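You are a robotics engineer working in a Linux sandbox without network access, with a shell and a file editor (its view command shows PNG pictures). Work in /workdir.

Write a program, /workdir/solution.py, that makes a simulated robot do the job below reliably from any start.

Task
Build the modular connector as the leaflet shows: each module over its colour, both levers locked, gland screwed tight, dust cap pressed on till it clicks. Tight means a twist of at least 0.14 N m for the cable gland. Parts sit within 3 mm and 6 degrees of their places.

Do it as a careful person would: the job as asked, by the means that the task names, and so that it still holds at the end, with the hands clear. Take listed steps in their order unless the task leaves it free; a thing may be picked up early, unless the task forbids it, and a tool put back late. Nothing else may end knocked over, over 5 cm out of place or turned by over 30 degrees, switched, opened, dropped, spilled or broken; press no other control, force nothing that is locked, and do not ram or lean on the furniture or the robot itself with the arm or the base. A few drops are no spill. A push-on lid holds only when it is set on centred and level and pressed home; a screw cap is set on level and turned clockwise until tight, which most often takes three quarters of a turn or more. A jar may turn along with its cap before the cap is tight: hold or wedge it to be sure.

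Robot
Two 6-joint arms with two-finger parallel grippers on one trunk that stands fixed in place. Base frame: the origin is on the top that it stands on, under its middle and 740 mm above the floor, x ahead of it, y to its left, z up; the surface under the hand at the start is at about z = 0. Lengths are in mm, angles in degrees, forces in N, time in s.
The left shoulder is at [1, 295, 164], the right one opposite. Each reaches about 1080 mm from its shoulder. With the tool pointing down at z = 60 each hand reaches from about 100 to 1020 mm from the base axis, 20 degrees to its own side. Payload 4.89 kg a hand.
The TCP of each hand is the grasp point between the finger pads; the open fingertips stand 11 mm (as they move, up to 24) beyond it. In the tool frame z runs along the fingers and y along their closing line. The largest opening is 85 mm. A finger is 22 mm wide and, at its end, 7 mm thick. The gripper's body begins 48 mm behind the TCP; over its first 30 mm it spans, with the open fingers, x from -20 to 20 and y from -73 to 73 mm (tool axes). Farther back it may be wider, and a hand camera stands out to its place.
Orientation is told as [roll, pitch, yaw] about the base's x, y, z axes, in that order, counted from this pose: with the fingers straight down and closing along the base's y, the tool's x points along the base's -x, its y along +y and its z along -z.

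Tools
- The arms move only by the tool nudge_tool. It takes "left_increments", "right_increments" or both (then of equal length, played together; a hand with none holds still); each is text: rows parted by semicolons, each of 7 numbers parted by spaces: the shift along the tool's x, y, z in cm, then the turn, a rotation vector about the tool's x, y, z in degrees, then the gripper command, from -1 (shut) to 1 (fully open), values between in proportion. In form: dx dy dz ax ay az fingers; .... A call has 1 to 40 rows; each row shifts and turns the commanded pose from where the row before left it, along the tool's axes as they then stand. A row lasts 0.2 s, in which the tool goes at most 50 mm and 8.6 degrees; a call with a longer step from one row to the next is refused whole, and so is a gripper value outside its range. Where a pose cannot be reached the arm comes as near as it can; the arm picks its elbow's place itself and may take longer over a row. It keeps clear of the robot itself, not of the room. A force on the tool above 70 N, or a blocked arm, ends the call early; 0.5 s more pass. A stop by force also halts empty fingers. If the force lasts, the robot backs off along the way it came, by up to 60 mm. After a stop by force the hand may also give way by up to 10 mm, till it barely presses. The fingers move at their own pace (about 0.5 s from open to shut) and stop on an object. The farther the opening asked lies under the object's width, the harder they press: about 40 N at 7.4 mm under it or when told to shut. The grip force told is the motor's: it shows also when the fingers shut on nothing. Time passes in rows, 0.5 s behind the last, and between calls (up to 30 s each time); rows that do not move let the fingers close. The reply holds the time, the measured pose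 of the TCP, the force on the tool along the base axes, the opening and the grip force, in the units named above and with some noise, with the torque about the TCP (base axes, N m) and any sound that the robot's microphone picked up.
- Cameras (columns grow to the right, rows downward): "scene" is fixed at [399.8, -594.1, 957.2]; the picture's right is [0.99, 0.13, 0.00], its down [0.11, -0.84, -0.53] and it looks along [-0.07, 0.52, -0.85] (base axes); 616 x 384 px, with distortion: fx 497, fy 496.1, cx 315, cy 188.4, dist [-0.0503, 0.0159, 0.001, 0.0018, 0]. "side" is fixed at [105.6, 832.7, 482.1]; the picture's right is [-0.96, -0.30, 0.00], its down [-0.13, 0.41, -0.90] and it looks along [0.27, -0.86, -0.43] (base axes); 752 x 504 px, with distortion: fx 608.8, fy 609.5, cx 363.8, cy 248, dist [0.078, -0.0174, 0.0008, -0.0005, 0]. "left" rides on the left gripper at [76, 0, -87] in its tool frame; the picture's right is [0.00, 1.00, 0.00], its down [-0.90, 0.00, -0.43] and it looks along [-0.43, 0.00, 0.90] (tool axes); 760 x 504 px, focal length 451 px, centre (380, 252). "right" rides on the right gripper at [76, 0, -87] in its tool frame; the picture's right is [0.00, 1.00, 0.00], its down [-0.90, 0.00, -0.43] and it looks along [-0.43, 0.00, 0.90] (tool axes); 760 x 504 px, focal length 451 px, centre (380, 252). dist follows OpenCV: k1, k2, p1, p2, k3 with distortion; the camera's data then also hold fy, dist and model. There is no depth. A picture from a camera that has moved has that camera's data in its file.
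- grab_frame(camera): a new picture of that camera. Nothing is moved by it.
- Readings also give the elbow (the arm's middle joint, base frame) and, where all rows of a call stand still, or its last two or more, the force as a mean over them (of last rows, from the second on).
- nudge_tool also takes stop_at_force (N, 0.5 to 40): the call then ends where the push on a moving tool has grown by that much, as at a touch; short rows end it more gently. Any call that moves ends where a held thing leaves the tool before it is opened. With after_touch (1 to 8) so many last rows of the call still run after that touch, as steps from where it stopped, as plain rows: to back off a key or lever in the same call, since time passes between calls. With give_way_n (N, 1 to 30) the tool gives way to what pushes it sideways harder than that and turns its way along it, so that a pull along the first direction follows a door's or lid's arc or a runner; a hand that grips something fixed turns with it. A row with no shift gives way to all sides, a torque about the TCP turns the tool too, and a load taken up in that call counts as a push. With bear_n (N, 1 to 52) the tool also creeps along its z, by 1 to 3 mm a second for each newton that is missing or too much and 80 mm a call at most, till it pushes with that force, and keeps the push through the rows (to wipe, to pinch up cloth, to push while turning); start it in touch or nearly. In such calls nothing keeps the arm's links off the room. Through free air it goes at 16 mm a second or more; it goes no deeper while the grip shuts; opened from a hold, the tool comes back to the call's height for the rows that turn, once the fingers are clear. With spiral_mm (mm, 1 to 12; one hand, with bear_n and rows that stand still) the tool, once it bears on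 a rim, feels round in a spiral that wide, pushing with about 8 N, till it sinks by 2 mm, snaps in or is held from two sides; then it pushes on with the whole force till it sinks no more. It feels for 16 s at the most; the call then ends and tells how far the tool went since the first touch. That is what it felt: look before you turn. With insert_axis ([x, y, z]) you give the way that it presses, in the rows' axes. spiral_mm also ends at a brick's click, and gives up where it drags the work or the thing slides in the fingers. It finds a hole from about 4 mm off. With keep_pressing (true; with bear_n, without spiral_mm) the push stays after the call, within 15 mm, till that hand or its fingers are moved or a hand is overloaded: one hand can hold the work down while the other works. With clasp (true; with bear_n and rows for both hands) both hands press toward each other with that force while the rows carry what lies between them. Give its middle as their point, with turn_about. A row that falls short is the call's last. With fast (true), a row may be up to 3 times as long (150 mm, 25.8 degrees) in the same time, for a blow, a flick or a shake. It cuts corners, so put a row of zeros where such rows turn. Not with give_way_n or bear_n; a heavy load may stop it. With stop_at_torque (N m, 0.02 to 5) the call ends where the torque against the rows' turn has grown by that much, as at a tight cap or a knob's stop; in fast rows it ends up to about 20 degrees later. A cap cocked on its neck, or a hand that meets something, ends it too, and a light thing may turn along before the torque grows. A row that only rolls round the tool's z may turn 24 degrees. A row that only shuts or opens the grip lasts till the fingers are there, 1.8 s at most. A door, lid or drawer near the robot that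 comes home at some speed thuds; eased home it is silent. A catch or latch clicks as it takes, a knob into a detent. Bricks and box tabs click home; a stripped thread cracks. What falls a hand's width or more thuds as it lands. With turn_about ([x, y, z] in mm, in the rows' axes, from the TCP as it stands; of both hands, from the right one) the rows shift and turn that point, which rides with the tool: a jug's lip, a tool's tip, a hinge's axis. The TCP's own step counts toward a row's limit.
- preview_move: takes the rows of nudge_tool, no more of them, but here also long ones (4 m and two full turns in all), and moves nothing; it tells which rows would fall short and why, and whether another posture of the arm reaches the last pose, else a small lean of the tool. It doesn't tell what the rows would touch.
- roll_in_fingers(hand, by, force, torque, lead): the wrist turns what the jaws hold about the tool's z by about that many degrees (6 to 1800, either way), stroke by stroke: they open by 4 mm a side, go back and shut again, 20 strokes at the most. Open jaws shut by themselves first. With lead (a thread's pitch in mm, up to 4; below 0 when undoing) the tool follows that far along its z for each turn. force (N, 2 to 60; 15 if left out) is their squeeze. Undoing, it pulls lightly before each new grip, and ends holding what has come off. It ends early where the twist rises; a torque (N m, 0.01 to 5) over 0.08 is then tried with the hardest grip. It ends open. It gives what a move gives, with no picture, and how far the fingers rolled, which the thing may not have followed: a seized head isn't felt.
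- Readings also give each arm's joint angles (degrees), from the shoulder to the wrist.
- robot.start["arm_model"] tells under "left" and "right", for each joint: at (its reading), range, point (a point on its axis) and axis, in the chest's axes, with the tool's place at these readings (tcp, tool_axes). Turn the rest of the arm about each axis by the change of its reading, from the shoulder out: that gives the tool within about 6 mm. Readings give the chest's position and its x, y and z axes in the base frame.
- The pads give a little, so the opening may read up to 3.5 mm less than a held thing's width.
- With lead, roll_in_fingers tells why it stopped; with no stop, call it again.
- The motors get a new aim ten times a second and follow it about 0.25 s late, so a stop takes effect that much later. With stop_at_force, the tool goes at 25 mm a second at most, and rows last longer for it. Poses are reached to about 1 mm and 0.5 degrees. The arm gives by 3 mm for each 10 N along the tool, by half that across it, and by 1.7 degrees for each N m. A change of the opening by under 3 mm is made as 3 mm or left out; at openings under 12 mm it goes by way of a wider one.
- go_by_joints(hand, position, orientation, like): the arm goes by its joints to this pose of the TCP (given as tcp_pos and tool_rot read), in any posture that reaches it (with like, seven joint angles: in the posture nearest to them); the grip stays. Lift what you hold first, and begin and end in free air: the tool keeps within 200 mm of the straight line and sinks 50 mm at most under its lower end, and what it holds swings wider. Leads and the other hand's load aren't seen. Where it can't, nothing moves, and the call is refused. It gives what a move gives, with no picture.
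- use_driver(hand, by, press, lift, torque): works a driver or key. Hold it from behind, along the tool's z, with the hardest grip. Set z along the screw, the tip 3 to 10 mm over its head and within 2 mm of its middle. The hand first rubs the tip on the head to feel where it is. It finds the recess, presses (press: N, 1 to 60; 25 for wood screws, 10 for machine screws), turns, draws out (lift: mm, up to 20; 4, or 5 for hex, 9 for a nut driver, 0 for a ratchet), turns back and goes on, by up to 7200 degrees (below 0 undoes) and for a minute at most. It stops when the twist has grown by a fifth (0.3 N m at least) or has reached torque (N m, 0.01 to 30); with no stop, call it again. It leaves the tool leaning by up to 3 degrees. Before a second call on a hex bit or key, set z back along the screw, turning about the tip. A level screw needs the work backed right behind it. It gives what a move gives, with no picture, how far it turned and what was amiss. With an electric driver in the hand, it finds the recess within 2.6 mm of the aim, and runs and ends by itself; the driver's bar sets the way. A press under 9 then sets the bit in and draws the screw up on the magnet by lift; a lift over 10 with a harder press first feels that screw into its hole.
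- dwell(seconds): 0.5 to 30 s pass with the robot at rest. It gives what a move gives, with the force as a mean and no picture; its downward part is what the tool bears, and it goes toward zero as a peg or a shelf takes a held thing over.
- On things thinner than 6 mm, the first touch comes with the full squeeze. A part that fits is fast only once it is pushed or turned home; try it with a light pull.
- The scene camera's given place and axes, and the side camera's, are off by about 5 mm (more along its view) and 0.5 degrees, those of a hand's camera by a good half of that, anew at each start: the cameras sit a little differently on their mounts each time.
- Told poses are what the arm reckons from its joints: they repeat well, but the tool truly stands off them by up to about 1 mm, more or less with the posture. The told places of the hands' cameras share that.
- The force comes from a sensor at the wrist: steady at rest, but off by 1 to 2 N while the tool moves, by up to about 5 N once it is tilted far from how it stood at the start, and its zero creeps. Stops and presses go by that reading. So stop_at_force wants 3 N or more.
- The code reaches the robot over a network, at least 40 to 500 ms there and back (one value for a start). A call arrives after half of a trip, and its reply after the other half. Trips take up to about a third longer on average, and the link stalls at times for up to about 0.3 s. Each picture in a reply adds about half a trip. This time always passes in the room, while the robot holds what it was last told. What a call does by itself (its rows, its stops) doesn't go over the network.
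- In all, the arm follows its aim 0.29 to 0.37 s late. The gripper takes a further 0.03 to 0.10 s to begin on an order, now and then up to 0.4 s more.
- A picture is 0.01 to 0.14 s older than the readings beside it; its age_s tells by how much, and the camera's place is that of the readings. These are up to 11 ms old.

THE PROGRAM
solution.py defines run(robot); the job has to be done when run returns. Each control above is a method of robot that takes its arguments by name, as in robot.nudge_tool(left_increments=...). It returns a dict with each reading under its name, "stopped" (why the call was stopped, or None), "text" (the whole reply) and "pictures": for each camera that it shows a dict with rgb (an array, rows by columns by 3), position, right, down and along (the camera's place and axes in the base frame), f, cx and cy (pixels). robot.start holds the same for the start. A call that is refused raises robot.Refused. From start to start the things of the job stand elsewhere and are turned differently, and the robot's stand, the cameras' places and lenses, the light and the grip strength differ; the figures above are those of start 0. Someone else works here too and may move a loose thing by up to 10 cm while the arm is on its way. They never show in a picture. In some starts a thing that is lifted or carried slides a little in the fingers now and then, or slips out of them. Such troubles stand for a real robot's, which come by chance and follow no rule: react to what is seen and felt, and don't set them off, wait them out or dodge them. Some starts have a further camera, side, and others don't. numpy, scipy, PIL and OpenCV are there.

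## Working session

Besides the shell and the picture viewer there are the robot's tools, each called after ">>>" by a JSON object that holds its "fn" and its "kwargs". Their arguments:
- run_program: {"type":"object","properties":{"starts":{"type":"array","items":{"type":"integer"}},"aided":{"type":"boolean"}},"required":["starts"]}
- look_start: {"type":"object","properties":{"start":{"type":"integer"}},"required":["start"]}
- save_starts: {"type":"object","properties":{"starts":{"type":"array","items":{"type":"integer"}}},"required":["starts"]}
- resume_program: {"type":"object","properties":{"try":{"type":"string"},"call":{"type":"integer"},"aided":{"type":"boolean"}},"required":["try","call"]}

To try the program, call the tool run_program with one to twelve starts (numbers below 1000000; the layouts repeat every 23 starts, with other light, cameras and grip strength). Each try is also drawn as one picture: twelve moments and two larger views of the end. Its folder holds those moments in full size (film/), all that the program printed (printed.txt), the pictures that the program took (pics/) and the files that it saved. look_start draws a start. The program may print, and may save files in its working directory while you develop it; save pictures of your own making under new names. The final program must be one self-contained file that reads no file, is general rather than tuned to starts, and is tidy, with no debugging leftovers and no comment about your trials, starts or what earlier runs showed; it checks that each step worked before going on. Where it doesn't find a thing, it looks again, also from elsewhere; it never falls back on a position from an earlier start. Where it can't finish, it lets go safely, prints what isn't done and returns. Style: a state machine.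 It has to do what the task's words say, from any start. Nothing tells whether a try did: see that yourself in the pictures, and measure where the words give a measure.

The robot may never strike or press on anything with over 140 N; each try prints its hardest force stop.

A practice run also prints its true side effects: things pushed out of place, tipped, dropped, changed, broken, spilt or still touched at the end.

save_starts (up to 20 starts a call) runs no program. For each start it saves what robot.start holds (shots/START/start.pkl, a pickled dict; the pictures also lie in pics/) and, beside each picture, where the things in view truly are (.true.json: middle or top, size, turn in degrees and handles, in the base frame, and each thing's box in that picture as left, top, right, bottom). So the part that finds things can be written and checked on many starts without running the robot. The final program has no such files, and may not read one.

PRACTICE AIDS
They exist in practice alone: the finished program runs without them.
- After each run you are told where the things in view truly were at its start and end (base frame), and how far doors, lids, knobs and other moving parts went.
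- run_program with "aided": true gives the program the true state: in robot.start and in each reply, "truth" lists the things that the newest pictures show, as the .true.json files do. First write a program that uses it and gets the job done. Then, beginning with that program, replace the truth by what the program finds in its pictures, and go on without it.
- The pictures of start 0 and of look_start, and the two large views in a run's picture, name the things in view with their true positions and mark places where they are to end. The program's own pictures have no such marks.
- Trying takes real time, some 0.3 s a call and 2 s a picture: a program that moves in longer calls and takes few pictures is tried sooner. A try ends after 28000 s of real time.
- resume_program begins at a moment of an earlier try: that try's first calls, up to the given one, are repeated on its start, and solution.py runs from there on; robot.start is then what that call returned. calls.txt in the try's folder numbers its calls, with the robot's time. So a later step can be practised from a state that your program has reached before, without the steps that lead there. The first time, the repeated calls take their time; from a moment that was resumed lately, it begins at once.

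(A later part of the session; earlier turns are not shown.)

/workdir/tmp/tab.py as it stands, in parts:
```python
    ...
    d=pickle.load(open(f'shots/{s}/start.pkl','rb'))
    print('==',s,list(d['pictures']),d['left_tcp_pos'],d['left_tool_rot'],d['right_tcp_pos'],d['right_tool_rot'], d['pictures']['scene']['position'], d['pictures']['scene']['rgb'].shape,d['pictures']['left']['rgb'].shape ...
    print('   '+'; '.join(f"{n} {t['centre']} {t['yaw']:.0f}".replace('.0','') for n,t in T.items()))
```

View /workdir/tmp/m1.png

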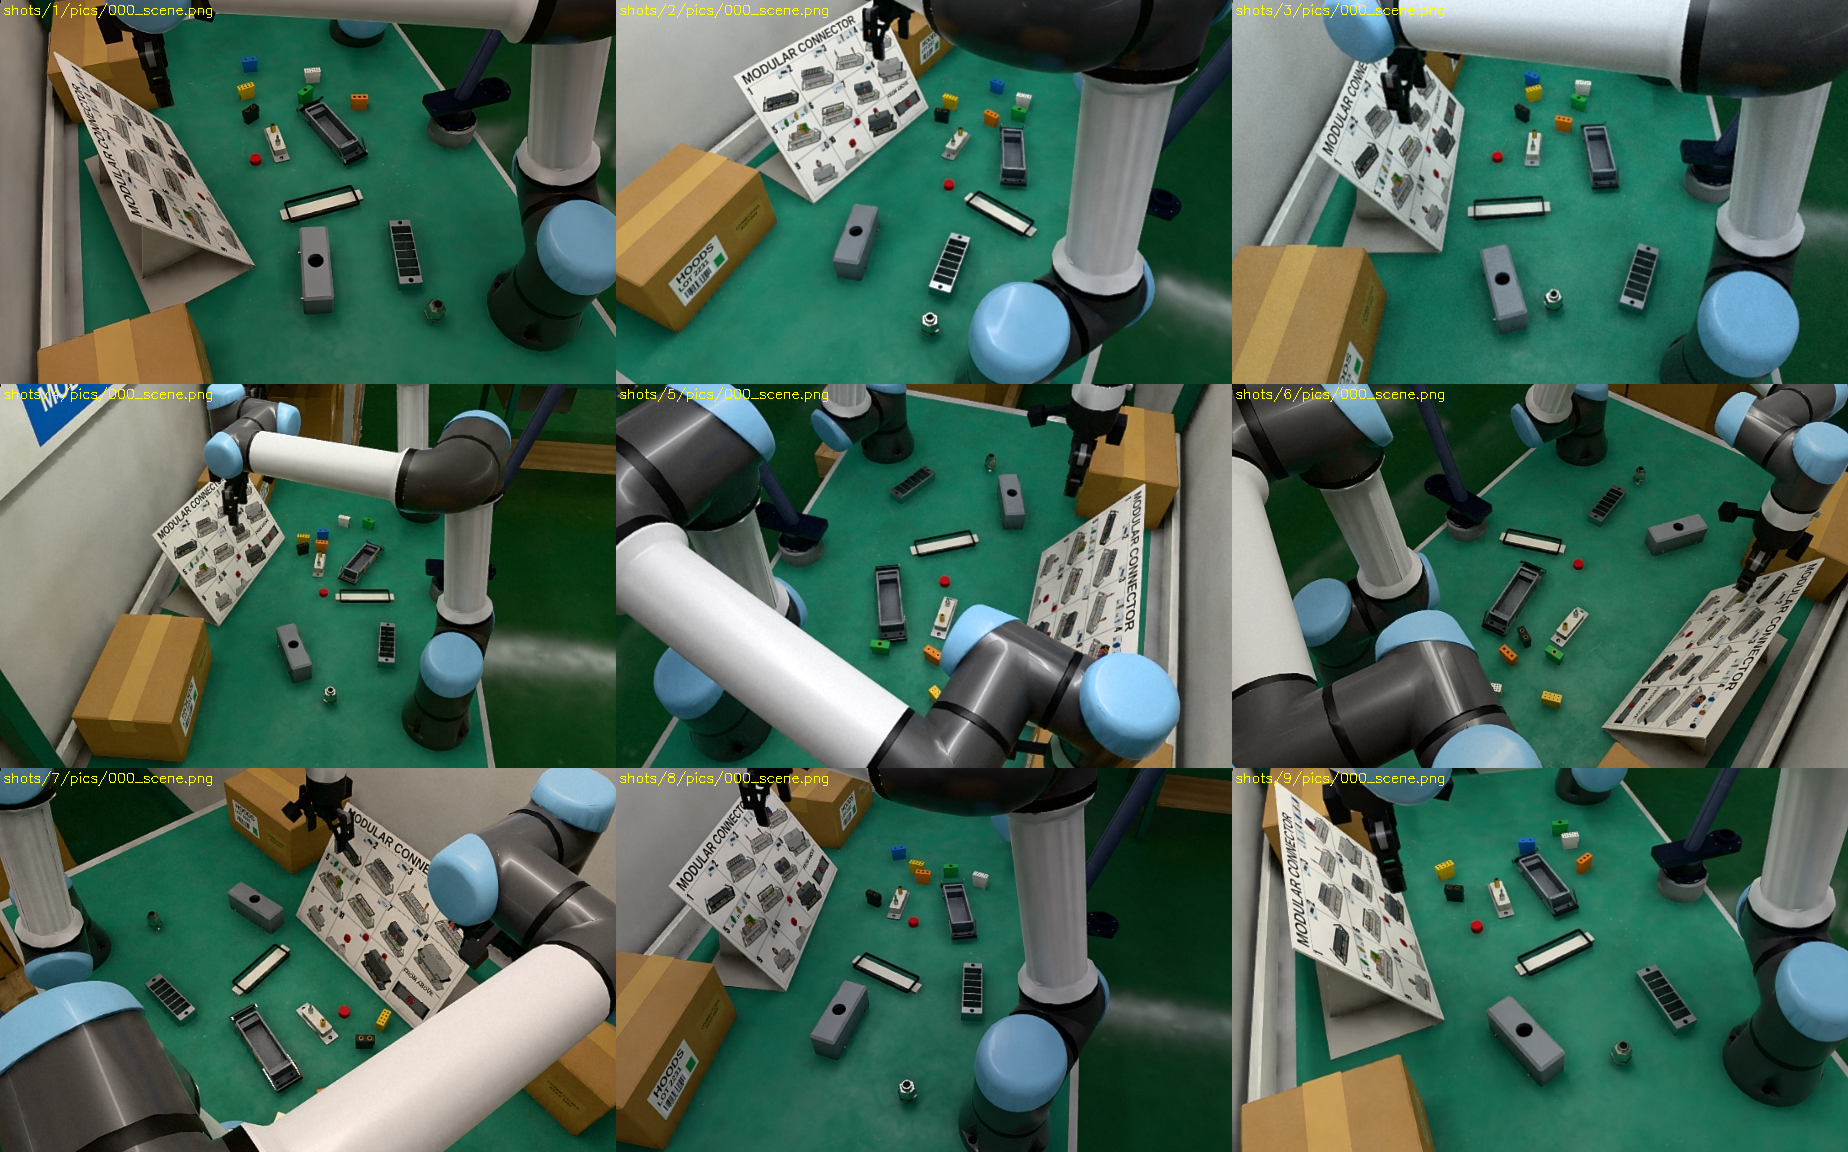

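```bash
cd /workdir && mkdir -p dev && cat > dev/lib0.py <<'E'
import numpy as np, cv2, pickle, time
from scipy.spatial.transform import Rotation as Rot
R0=np.diag([-1.,1.,-1.])
def rpy(r,p,y): return Rot.from_euler('xyz',[r,p,y],degrees=True).as_matrix()@R0
class X:
    def __init__(s,robot):
        s.r=robot; s.last=robot.start; s.g={'left':1.0,'right':1.0}; s.n=0
        s.truth={}
        s.upd(robot.start)
    def upd(s,r):
        s.last=r
        for t in r.get('truth',[]) or []:
            s.truth[t['name']]=t
        return r
    def pose(s,h):
        return np.array(s.last[h+'_tcp_pos'],float),rpy(*s.last[h+'_tool_rot'])
    def rows(s,h,way,step=40,ang=8,start=None):
        p,R=start or s.pose(h); out=[]
        for w in way:
            q,Q=np.array(w[0],float),w[1]
            if len(w)>2 and w[2] is not None: s.g[h]=w[2]
            rv=Rot.from_matrix(R.T@Q).as_rotvec()
            n=max(1,int(np.ceil(max(np.linalg.norm(q-p)/step,np.degrees(np.linalg.norm(rv))/ang))))
            d=(q-p)/n; dR=Rot.from_rotvec(rv/n).as_matrix()
            for i in range(n):
                out.append([*(R.T@d/10),*np.degrees(rv/n),s.g[h]]); R=R@dR
            p,R=q,Q
        return out
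    def send(s,h,rows,**k):
        for i in range(0,len(rows),40):
            r=s.r.nudge_tool(**{h+'_increments':';'.join(' '.join(f'{v:.4f}' for v in x) for x in rows[i:i+40])},**k)
            s.upd(r)
            if r['stopped']: print('STOPPED',r['stopped']); break
        return r
    def go(s,h,*way,step=40,ang=8,**k):
        return s.send(h,s.rows(h,way,step,ang),**k)
    def shot(s,cam,name):
        r=s.upd(s.r.grab_frame(camera=cam)); p=r['pictures'][cam]
        pickle.dump({'pic':p,'truth':r.get('truth'),'read':{k:v for k,v in r.items() if k not in('pictures','truth')}},open(name+'.pkl','wb'))
        cv2.imwrite(name+'.png',p['rgb'][...,::-1]); return p
    def show(s,h,tag=''):
        r=s.last
        print(tag,r['clock'],r[h+'_tcp_pos'],r[h+'_tool_rot'],'F',r[h+'_ft_force'],'T',r[h+'_wrist_torque'],'w',r[h+'_gripper_width'],r[h+'_grip_force'],'stop',r['stopped'])
def cam_to_tcp(cam,R): return np.array(cam,float)-R@np.array([76.,0,-87])
def view(target,dist,R):
    a=R@np.array([-0.431,0,0.902])
    return cam_to_tcp(np.array(target,float)-a*dist,R),R
E
cat > dev/e1.py <<'E'
def run(robot):
    x=X(robot)
    print({k:v for k,v in robot.start.items() if k in ('truth',)})
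    T=x.truth
    p,R=x.pose('left')
    r=x.go('left',(p+[0,0,40],R),((350,50,370),R))
    print(r.keys(), list(r['pictures'])); print(r['text'])
    L=T['leaflet']; c=np.array(L['centre']); yaw=L['yaw']+90
    R=rpy(0,-28,yaw)
    e=np.array([-np.sin(np.radians(yaw)),np.cos(np.radians(yaw)),0])
    u=np.array([np.cos(np.radians(yaw))*0.59,np.sin(np.radians(yaw))*0.59,0.81])
    x.go('left',view(c+u*30,400,R)); x.show('left'); x.shot('left','leaf_all')
    for i,a in enumerate((105,-105)):
        for j,b in enumerate((110,20,-60)):
            x.go('left',view(c+e*a+u*b,200,R)); x.show('left'); x.shot('left',f'leaf_{i}{j}')
    x.go('left',((330,250,250),rpy(0,0,0)))
    for n in ('connector hood','module frame','cable gland','profile gasket','dust cap','guide pin','base housing'):
        c=np.array(T[n]['centre'])
        x.go('left',view(c,230,rpy(0,25,0))); x.show('left',n); x.shot('left',n.replace(' ','_')+'_top')
        x.go('left',view(c+[15,0,0],200,rpy(0,-5,0))); x.show('left',n); x.shot('left',n.replace(' ','_')+'_obl')
    x.go('left',((330,300,300),rpy(0,0,0)))
    x.go('right',((300,-260,300),rpy(0,0,0)))
    x.go('right',view((300,-260,20),260,rpy(0,25,0))); x.show('right'); x.shot('right','mods_top')
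    x.go('right',view((300,-260,20),260,rpy(0,0,0))); x.show('right'); x.shot('right','mods_obl')
E
cat dev/lib0.py dev/e1.py > solution.py
```

```text
(no output)
```

>>> {"fn": "run_program", "kwargs": {"starts": [0], "aided": true}}

```text
start 0: the program crashed; ended at 4 s after 3 calls; force stops 0; side effects: none; picture: runs/003_start0/film.png
truly, at the start (base frame, mm): base housing middle [238.0, -80.0, 17.0], turned -64.0 degrees; module frame middle [275.0, 238.0, 13.0], turned -96.0 degrees; guide pin middle [375.0, -60.0, 29.0], turned -90.0 degrees; guide bush middle [375.0, -100.0, 25.0], turned -90.0 degrees; power module middle [381.0, -190.0, 18.0], turned -110.0 degrees; pin module middle [240.0, -255.0, 18.0], turned -104.0 degrees; air module middle [242.0, -341.0, 18.0], turned -83.0 degrees; signal module middle [177.0, -339.0, 18.0], turned -58.0 degrees; control module middle [306.0, -308.0, 18.0], turned -86.0 degrees; earth module middle [355.0, -244.0, 18.0], turned -89.0 degrees; profile gasket middle [304.0, 118.0, 11.0], turned -10.0 degrees; connector hood middle [421.0, 249.0, 29.0], turned -68.0 degrees; cable gland middle [258.0, 354.0, 23.0], turned -65.0 degrees; dust cap middle [336.0, 26.0, 7.0], turned -87.0 degrees; leaflet middle [641.0, -18.0, 133.0], turned -103.0 degrees; parts carton middle [695.0, -420.0, 75.0], turned -92.0 degrees
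truly, at the end (base frame, mm): base housing middle [238.0, -80.0, 17.0], turned -64.0 degrees; module frame middle [275.0, 238.0, 13.0], turned -96.0 degrees; guide pin middle [375.0, -60.0, 29.0], turned -90.0 degrees; guide bush middle [375.0, -100.0, 25.0], turned -90.0 degrees; power module middle [381.0, -190.0, 18.0], turned -110.0 degrees; pin module middle [240.0, -255.0, 18.0], turned -104.0 degrees; air module middle [242.0, -341.0, 18.0], turned -83.0 degrees; signal module middle [177.0, -339.0, 18.0], turned -58.0 degrees; control module middle [306.0, -308.0, 18.0], turned -86.0 degrees; earth module middle [355.0, -244.0, 18.0], turned -89.0 degrees; profile gasket middle [304.0, 118.0, 11.0], turned -10.0 degrees; connector hood middle [421.0, 249.0, 29.0], turned -68.0 degrees; cable gland middle [258.0, 354.0, 23.0], turned -65.0 degrees; dust cap middle [336.0, 26.0, 7.0], turned -87.0 degrees; parts carton middle [695.0, -420.0, 75.0], turned -92.0 degrees; leaflet middle [641.0, -18.0, 133.0], turned -103.0 degrees
.0], 'size': [24.0, 24.0, 14.0], 'yaw': -87.0, 'tilt': 0, 'foot_top_z': [0.0, 15.0]}, {'name': 'leaflet', 'centre': [641.0, -18.0, 133.0], 'size': [420.0, 193.0, 265.0], 'yaw': -103.0, 'tilt': 0, 'foot_top_z': [0.0, 265.0]}, {'name': 'parts carton', 'centre': [695.0, -420.0, 75.0], 'size': [280.0, 200.0, 150.0], 'yaw': -92.0, 'tilt': 0, 'foot_top_z': [0.0, 150.0]}]}
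dict_keys(['stopped', 'text', 'clock', 'left_tcp_pos', 'left_tool_rot', 'left_ft_force', 'left_wrist_torque', 'left_gripper_width', 'left_grip_force', 'left_joint angles', 'left_elbow', 'right_tcp_pos', 'right_tool_rot', 'right_ft_force', 'right_wrist_torque', 'right_gripper_width', 'right_grip_force', 'right_joint angles', 'right_elbow', "left joints allow a turn about the tool's z of", 'chest position', 'chest axes', 'truth', 'pictures']) []
clock: 2.2
left_tcp_pos: [350.1, 50.4, 370.7]
left_tool_rot: [0.0, -0.1, 0.0]
left_ft_force: [0.2, 0.2, -0.4]
left_wrist_torque: [-0.01, 0.03, 0.02]
left_gripper_width: 85.1
left_grip_force: 0.0
left_joint angles: [35.3, -5.6, 0.0, 91.8, 86.4, 90.0, 35.3]
left_elbow: [21.9, 437.9, 587.0]
right_tcp_pos: [528.8, -478.7, 300.2]
right_tool_rot: [0.0, 0.1, -0.1]
right_ft_force: [0.1, 0.0, -0.1]
right_wrist_torque: [0.0, 0.01, 0.0]
right_gripper_width: 85.1
right_grip_force: 0.0
right_joint angles: [-23.6, -4.9, 0.0, 101.5, 96.6, 90.0, -23.5]
right_elbow: [29.9, -399.1, 588.1]
left joints allow a turn about the tool's z of: [210.0, -140.0]
chest position: [-0.1, 0.1, 163.8]
chest axes: [[1.0, 0.0001, 0.0], [-0.0001, 1.0, 0.0], [0.0, 0.0, 1.0]]
 3.8 [450.2, 25.7, 353.4] [-0.1, -27.6, -13.0] F [-2.0, 0.3, 0.6] T [-0.04, -0.18, 0.01] w 85.1 0.1 stop None
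Traceback (most recent call last):
  File "solution.py", line 62, in run
    x.go('left',view(c+e*a+u*b,200,R)); x.show('left'); x.shot('left',f'leaf_{i}{j}')
    ~~~~^^^^^^^^^^^^^^^^^^^^^^^^^^^^^^
  File "solution.py", line 36, in go
    return s.send(h,s.rows(h,way,step,ang),**k)
                    ~~~~~~^^^^^^^^^^^^^^^^
  File "solution.py", line 18, in rows
    p,R=start or s.pose(h); out=[]
                 ~~~~~~^^^
  File "solution.py", line 16, in pose
    return np.array(s.last[h+'_tcp_pos'],float),rpy(*s.last[h+'_tool_rot'])
                    ~~~~~~^^^^^^^^^^^^^^
KeyError: 'left_tcp_pos'
```

```bash
cd /workdir && python3 - <<'E'
s=open('dev/lib0.py').read()
s=s.replace("""        s.last=r
        for t in r.get('truth',[]) or []:""","""        s.last={**s.last,**r}
        for t in r.get('truth',[]) or []:""")
s=s.replace("{k:v for k,v in r.items() if k not in","{k:v for k,v in s.last.items() if k not in")
open('dev/lib0.py','w').write(s)
E
sed -i '/robot.start.items/d' dev/e1.py
cat dev/lib0.py dev/e1.py > solution.py; ls -R runs; cat runs/*/calls.txt
```

```text
runs:
003_start0

runs/003_start0:
calls.txt
film
film.png
leaf_all.pkl
leaf_all.png
pics
printed.txt
solution.py

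runs/003_start0/film:
00_0s.png
01_0s.png
02_0s.png
03_0s.png
04_0s.png
05_0s.png
06_4s.png
07_4s.png
08_4s.png
09_4s.png
10_4s.png
11_4s.png

runs/003_start0/pics:
000_left.json
000_left.png
000_right.json
000_right.png
000_scene.json
000_scene.png
000_side.json
000_side.png
003_left.json
003_left.png
1 2.2 s nudge_tool
2 3.8 s nudge_tool
3 3.9 s grab_frame
```

>>> {"fn": "run_program", "kwargs": {"starts": [0], "aided": true}}

```text
start 0: the program ran to its end; ended at 53 s after 50 calls; force stops 0; side effects: none; picture: runs/004_start0/film.png
truly, at the start (base frame, mm): base housing middle [238.0, -80.0, 17.0], turned -64.0 degrees; module frame middle [275.0, 238.0, 13.0], turned -96.0 degrees; guide pin middle [375.0, -60.0, 29.0], turned -90.0 degrees; guide bush middle [375.0, -100.0, 25.0], turned -90.0 degrees; power module middle [381.0, -190.0, 18.0], turned -110.0 degrees; pin module middle [240.0, -255.0, 18.0], turned -104.0 degrees; air module middle [242.0, -341.0, 18.0], turned -83.0 degrees; signal module middle [177.0, -339.0, 18.0], turned -58.0 degrees; control module middle [306.0, -308.0, 18.0], turned -86.0 degrees; earth module middle [355.0, -244.0, 18.0], turned -89.0 degrees; profile gasket middle [304.0, 118.0, 11.0], turned -10.0 degrees; connector hood middle [421.0, 249.0, 29.0], turned -68.0 degrees; cable gland middle [258.0, 354.0, 23.0], turned -65.0 degrees; dust cap middle [336.0, 26.0, 7.0], turned -87.0 degrees; leaflet middle [641.0, -18.0, 133.0], turned -103.0 degrees; parts carton middle [695.0, -420.0, 75.0], turned -92.0 degrees
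truly, at the end (base frame, mm): base housing middle [238.0, -80.0, 17.0], turned -64.0 degrees; module frame middle [275.0, 238.0, 13.0], turned -96.0 degrees; guide pin middle [375.0, -60.0, 29.0], turned -90.0 degrees; guide bush middle [375.0, -100.0, 25.0], turned -90.0 degrees; power module middle [381.0, -190.0, 18.0], turned -110.0 degrees; pin module middle [240.0, -255.0, 18.0], turned -104.0 degrees; air module middle [242.0, -341.0, 18.0], turned -83.0 degrees; signal module middle [177.0, -339.0, 18.0], turned -58.0 degrees; control module middle [306.0, -308.0, 18.0], turned -86.0 degrees; earth module middle [355.0, -244.0, 18.0], turned -89.0 degrees; profile gasket middle [304.0, 118.0, 11.0], turned -10.0 degrees; connector hood middle [421.0, 249.0, 29.0], turned -68.0 degrees; cable gland middle [258.0, 354.0, 23.0], turned -65.0 degrees; dust cap middle [336.0, 26.0, 7.0], turned -87.0 degrees; right locking lever middle [276.0, -156.0, 16.0], turned to -0.0 degrees (shut 0.0, open 52.0); left locking lever middle [200.0, -3.0, 16.0], turned to -0.0 degrees (shut 0.0, open 52.0)
truly, parts that move: left locking lever turns from 0 (shut) to 52 (open) degrees: -0 at the start, -0 to -0 on the way, -0 at the end; right locking lever turns from 0 (shut) to 52 (open) degrees: -0 at the start, -0 to -0 on the way, -0 at the end
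8.3, -13.3] F [-1.9, -0.1, 0.8] T [0.0, -0.16, 0.06] w 85.1 0.0 stop None
 7.7 [623.7, 93.9, 226.8] [0.0, -28.0, -12.7] F [-1.4, -0.6, 1.4] T [0.09, -0.04, 0.08] w 85.1 0.1 stop None
 9.1 [578.7, 103.9, 162.5] [0.0, -28.1, -13.2] F [-1.8, -0.7, 0.8] T [0.1, -0.15, 0.08] w 85.1 0.1 stop None
 11.5 [630.3, -122.3, 299.9] [-0.2, -27.9, -12.9] F [-2.5, -0.3, 1.2] T [0.02, -0.21, 0.04] w 85.1 0.1 stop None
 13.1 [577.5, -110.8, 226.8] [-0.3, -28.1, -12.9] F [-1.2, -0.1, 0.4] T [0.02, -0.1, 0.08] w 85.1 0.1 stop None
 14.7 [531.2, -100.9, 162.0] [0.2, -27.9, -13.1] F [-1.5, -0.2, 1.4] T [0.06, -0.09, 0.04] w 85.1 0.0 stop None
connector hood 19.6 [450.5, 250.1, 147.5] [0.6, 25.1, 0.2] F [0.6, 0.4, -0.2] T [-0.06, 0.05, 0.02] w 85.1 0.1 stop None
connector hood 21.4 [417.9, 248.8, 121.4] [-0.2, -4.9, 0.0] F [0.1, 0.7, 0.2] T [-0.09, 0.02, 0.0] w 85.1 0.1 stop None
module frame 23.2 [304.9, 238.2, 132.6] [-0.2, 24.9, -0.1] F [2.1, 0.5, -0.2] T [-0.07, 0.28, 0.01] w 85.1 0.1 stop None
module frame 25.0 [271.4, 238.1, 105.1] [0.1, -4.8, 0.1] F [0.4, 0.1, 0.4] T [-0.01, 0.07, 0.01] w 85.1 0.1 stop None
cable gland 26.8 [288.0, 353.8, 141.8] [0.1, 25.0, 0.1] F [1.7, 0.2, -0.4] T [-0.02, 0.19, 0.03] w 85.1 0.0 stop None
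cable gland 28.6 [260.2, 354.1, 119.3] [-0.1, -0.4, 0.1] F [0.9, 0.3, 0.3] T [-0.04, 0.13, 0.01] w 85.1 0.1 stop None
profile gasket 31.0 [332.3, 117.4, 128.9] [0.5, 24.9, -0.2] F [1.0, 0.0, -0.5] T [-0.01, 0.14, 0.01] w 85.1 0.0 stop None
profile gasket 32.8 [301.2, 118.2, 103.4] [-0.4, -4.8, 0.1] F [-0.1, 0.0, 0.1] T [-0.02, 0.0, 0.02] w 85.1 0.2 stop None
dust cap 34.6 [366.6, 26.3, 126.0] [0.1, 24.8, -0.1] F [1.3, 0.3, -0.3] T [-0.03, 0.16, 0.04] w 85.1 0.0 stop None
dust cap 36.5 [332.5, 26.0, 99.3] [0.1, -4.8, 0.1] F [0.1, 0.6, 0.2] T [-0.07, 0.03, 0.0] w 85.1 0.0 stop None
guide pin 38.3 [404.6, -59.6, 147.6] [0.0, 24.9, -0.1] F [1.1, 0.5, -0.5] T [-0.07, 0.15, 0.06] w 85.1 0.1 stop None
guide pin 40.1 [372.0, -60.7, 121.7] [0.0, -4.8, 0.1] F [0.5, 0.2, 0.5] T [-0.04, 0.07, 0.02] w 85.1 0.1 stop None
base housing 41.9 [267.8, -79.9, 136.1] [-0.1, 24.3, 0.0] F [1.5, 0.4, -0.1] T [-0.04, 0.17, 0.01] w 85.1 0.1 stop None
base housing 43.7 [234.4, -80.5, 109.3] [0.2, -4.4, 0.1] F [0.2, 0.4, 0.1] T [-0.06, 0.03, 0.03] w 85.1 0.1 stop None
 51.1 [329.9, -259.7, 169.0] [0.2, 25.1, 0.0] F [-1.0, -1.8, 0.8] T [0.19, -0.2, -0.08] w 85.1 0.1 stop None
 52.9 [264.2, -260.5, 167.4] [-0.1, -0.2, 0.0] F [0.3, 0.0, 0.1] T [0.02, 0.04, 0.02] w 85.1 0.2 stop None
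```

```bash
cd /workdir && R=runs/004_start0 && python3 - <<'E'
import cv2,numpy as np
R='runs/004_start0/'
g=lambda n: cv2.imread(R+n+'.png')[::-1,::-1]
cv2.imwrite('tmp/a.png',np.vstack([np.hstack([g(f'leaf_0{j}'),g(f'leaf_1{j}')]) for j in range(3)]))
cv2.imwrite('tmp/b.png',cv2.resize(g('leaf_all'),None,fx=2,fy=2,interpolation=cv2.INTER_CUBIC))
E
```

```text
(no output)
```

View /workdir/tmp/a.png

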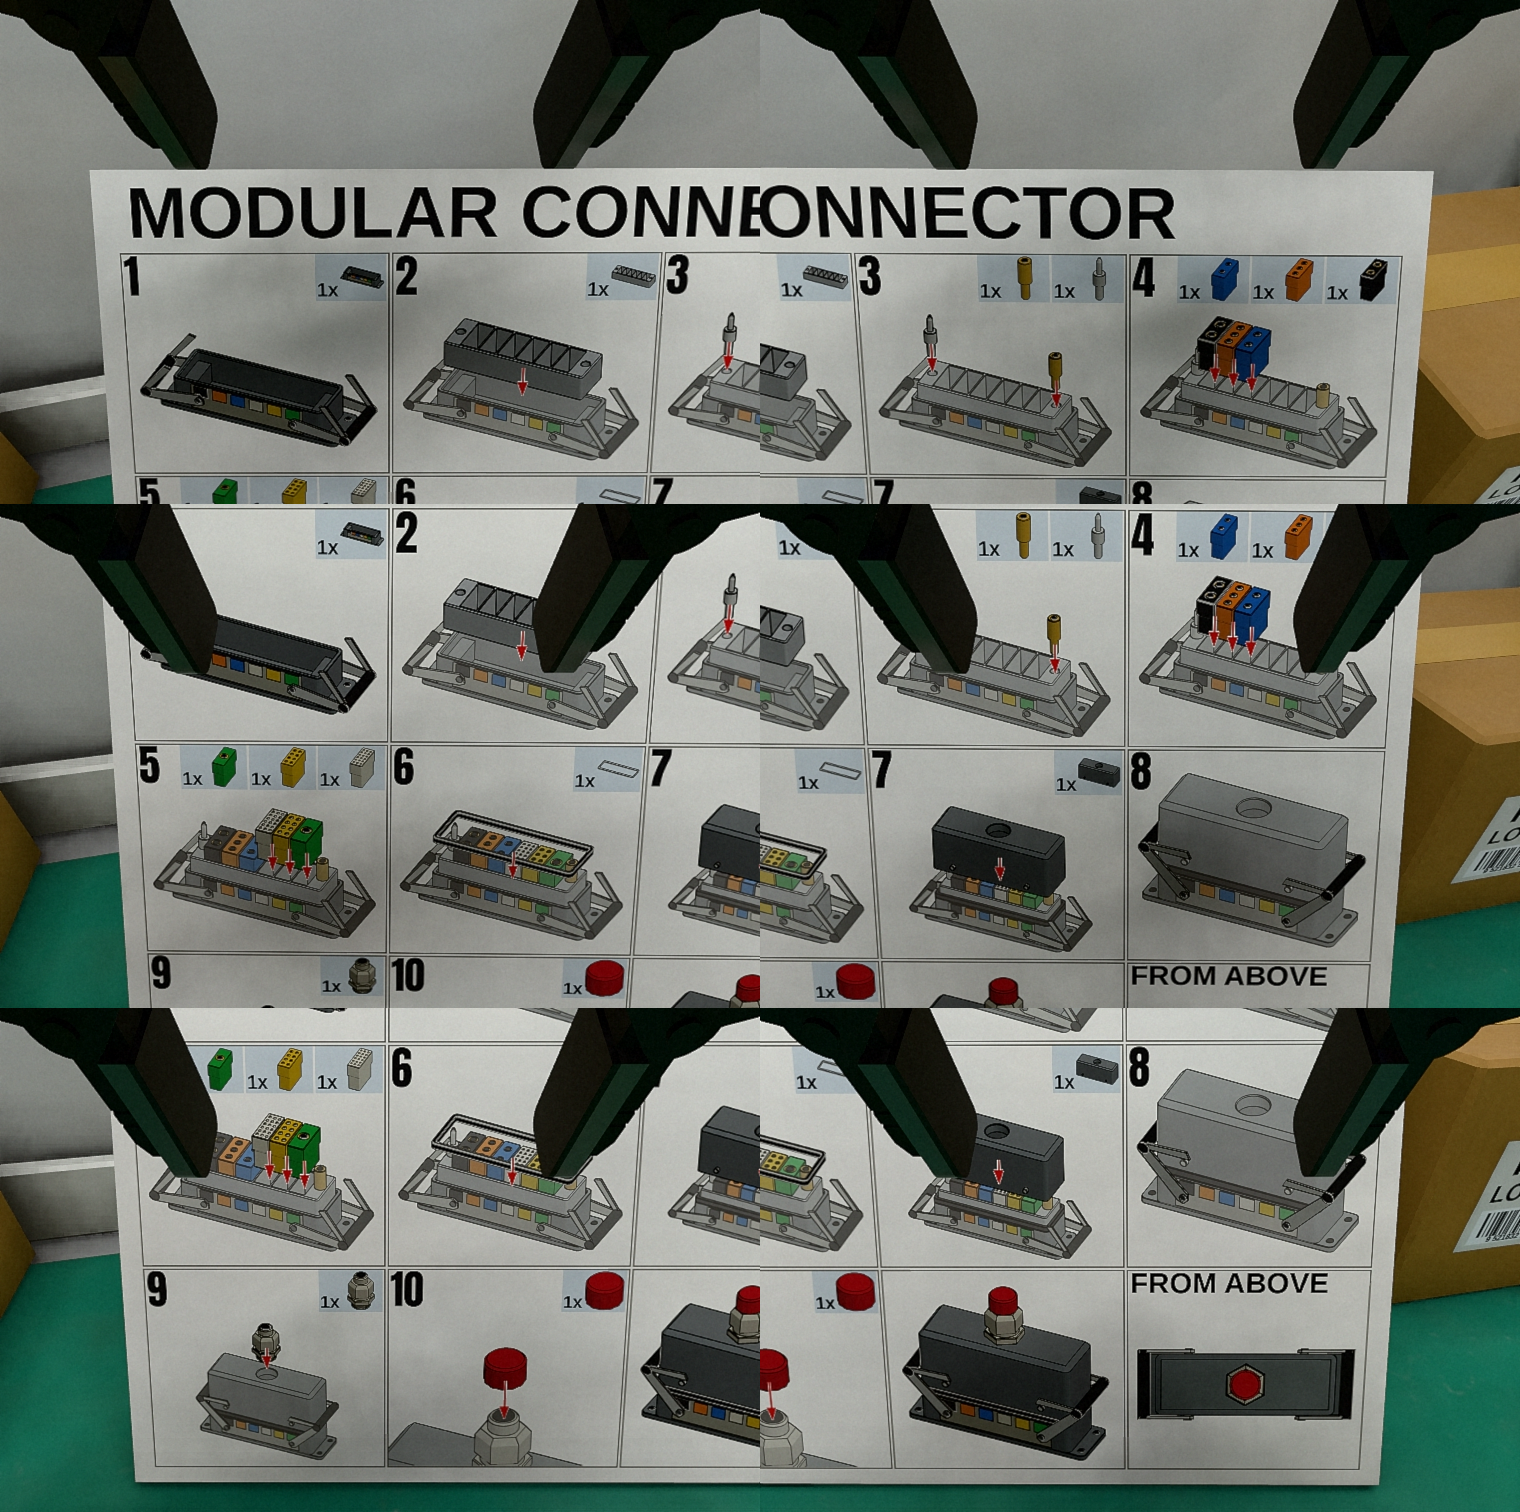

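View /workdir/tmp/b.png

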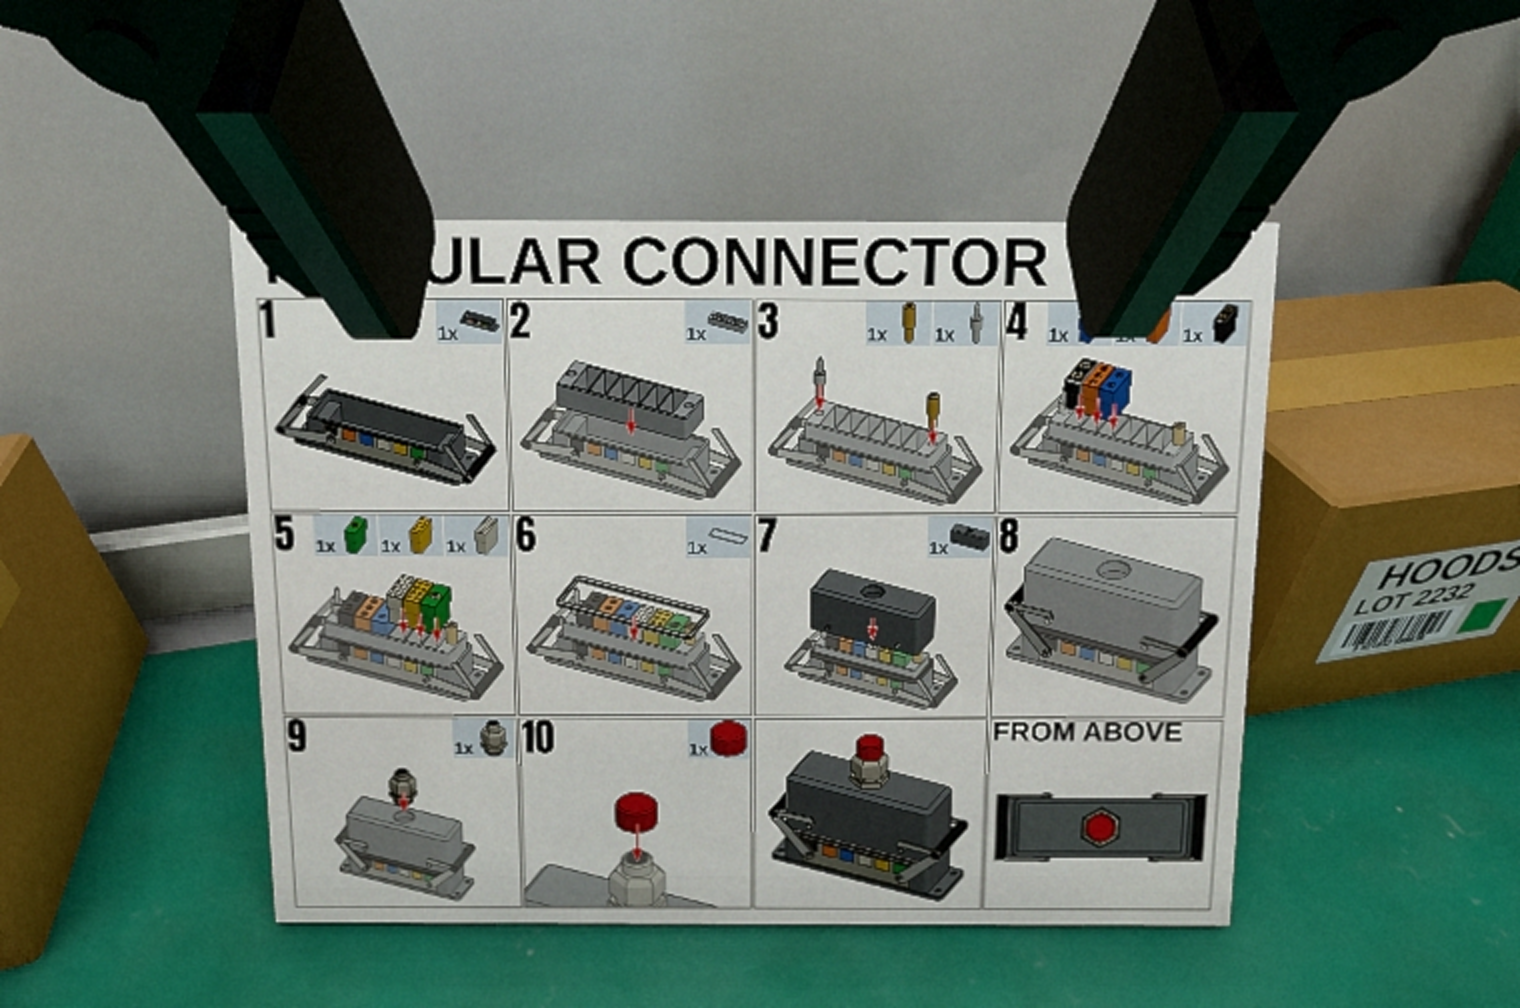

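```bash
cd /workdir && python3 - <<'E'
import cv2,numpy as np
R='runs/004_start0/'
g=lambda n: cv2.imread(R+n+'.png')[::-1,::-1]
cv2.imwrite('tmp/a.png',np.vstack([np.hstack([g(f'{n}_top'),g(f'{n}_obl')]) for n in ('base_housing','module_frame','connector_hood')]))
cv2.imwrite('tmp/b.png',np.vstack([np.hstack([g(f'{n}_top'),g(f'{n}_obl')]) for n in ('cable_gland','profile_gasket','guide_pin','mods')]))
E
```

```text
(no output)
```

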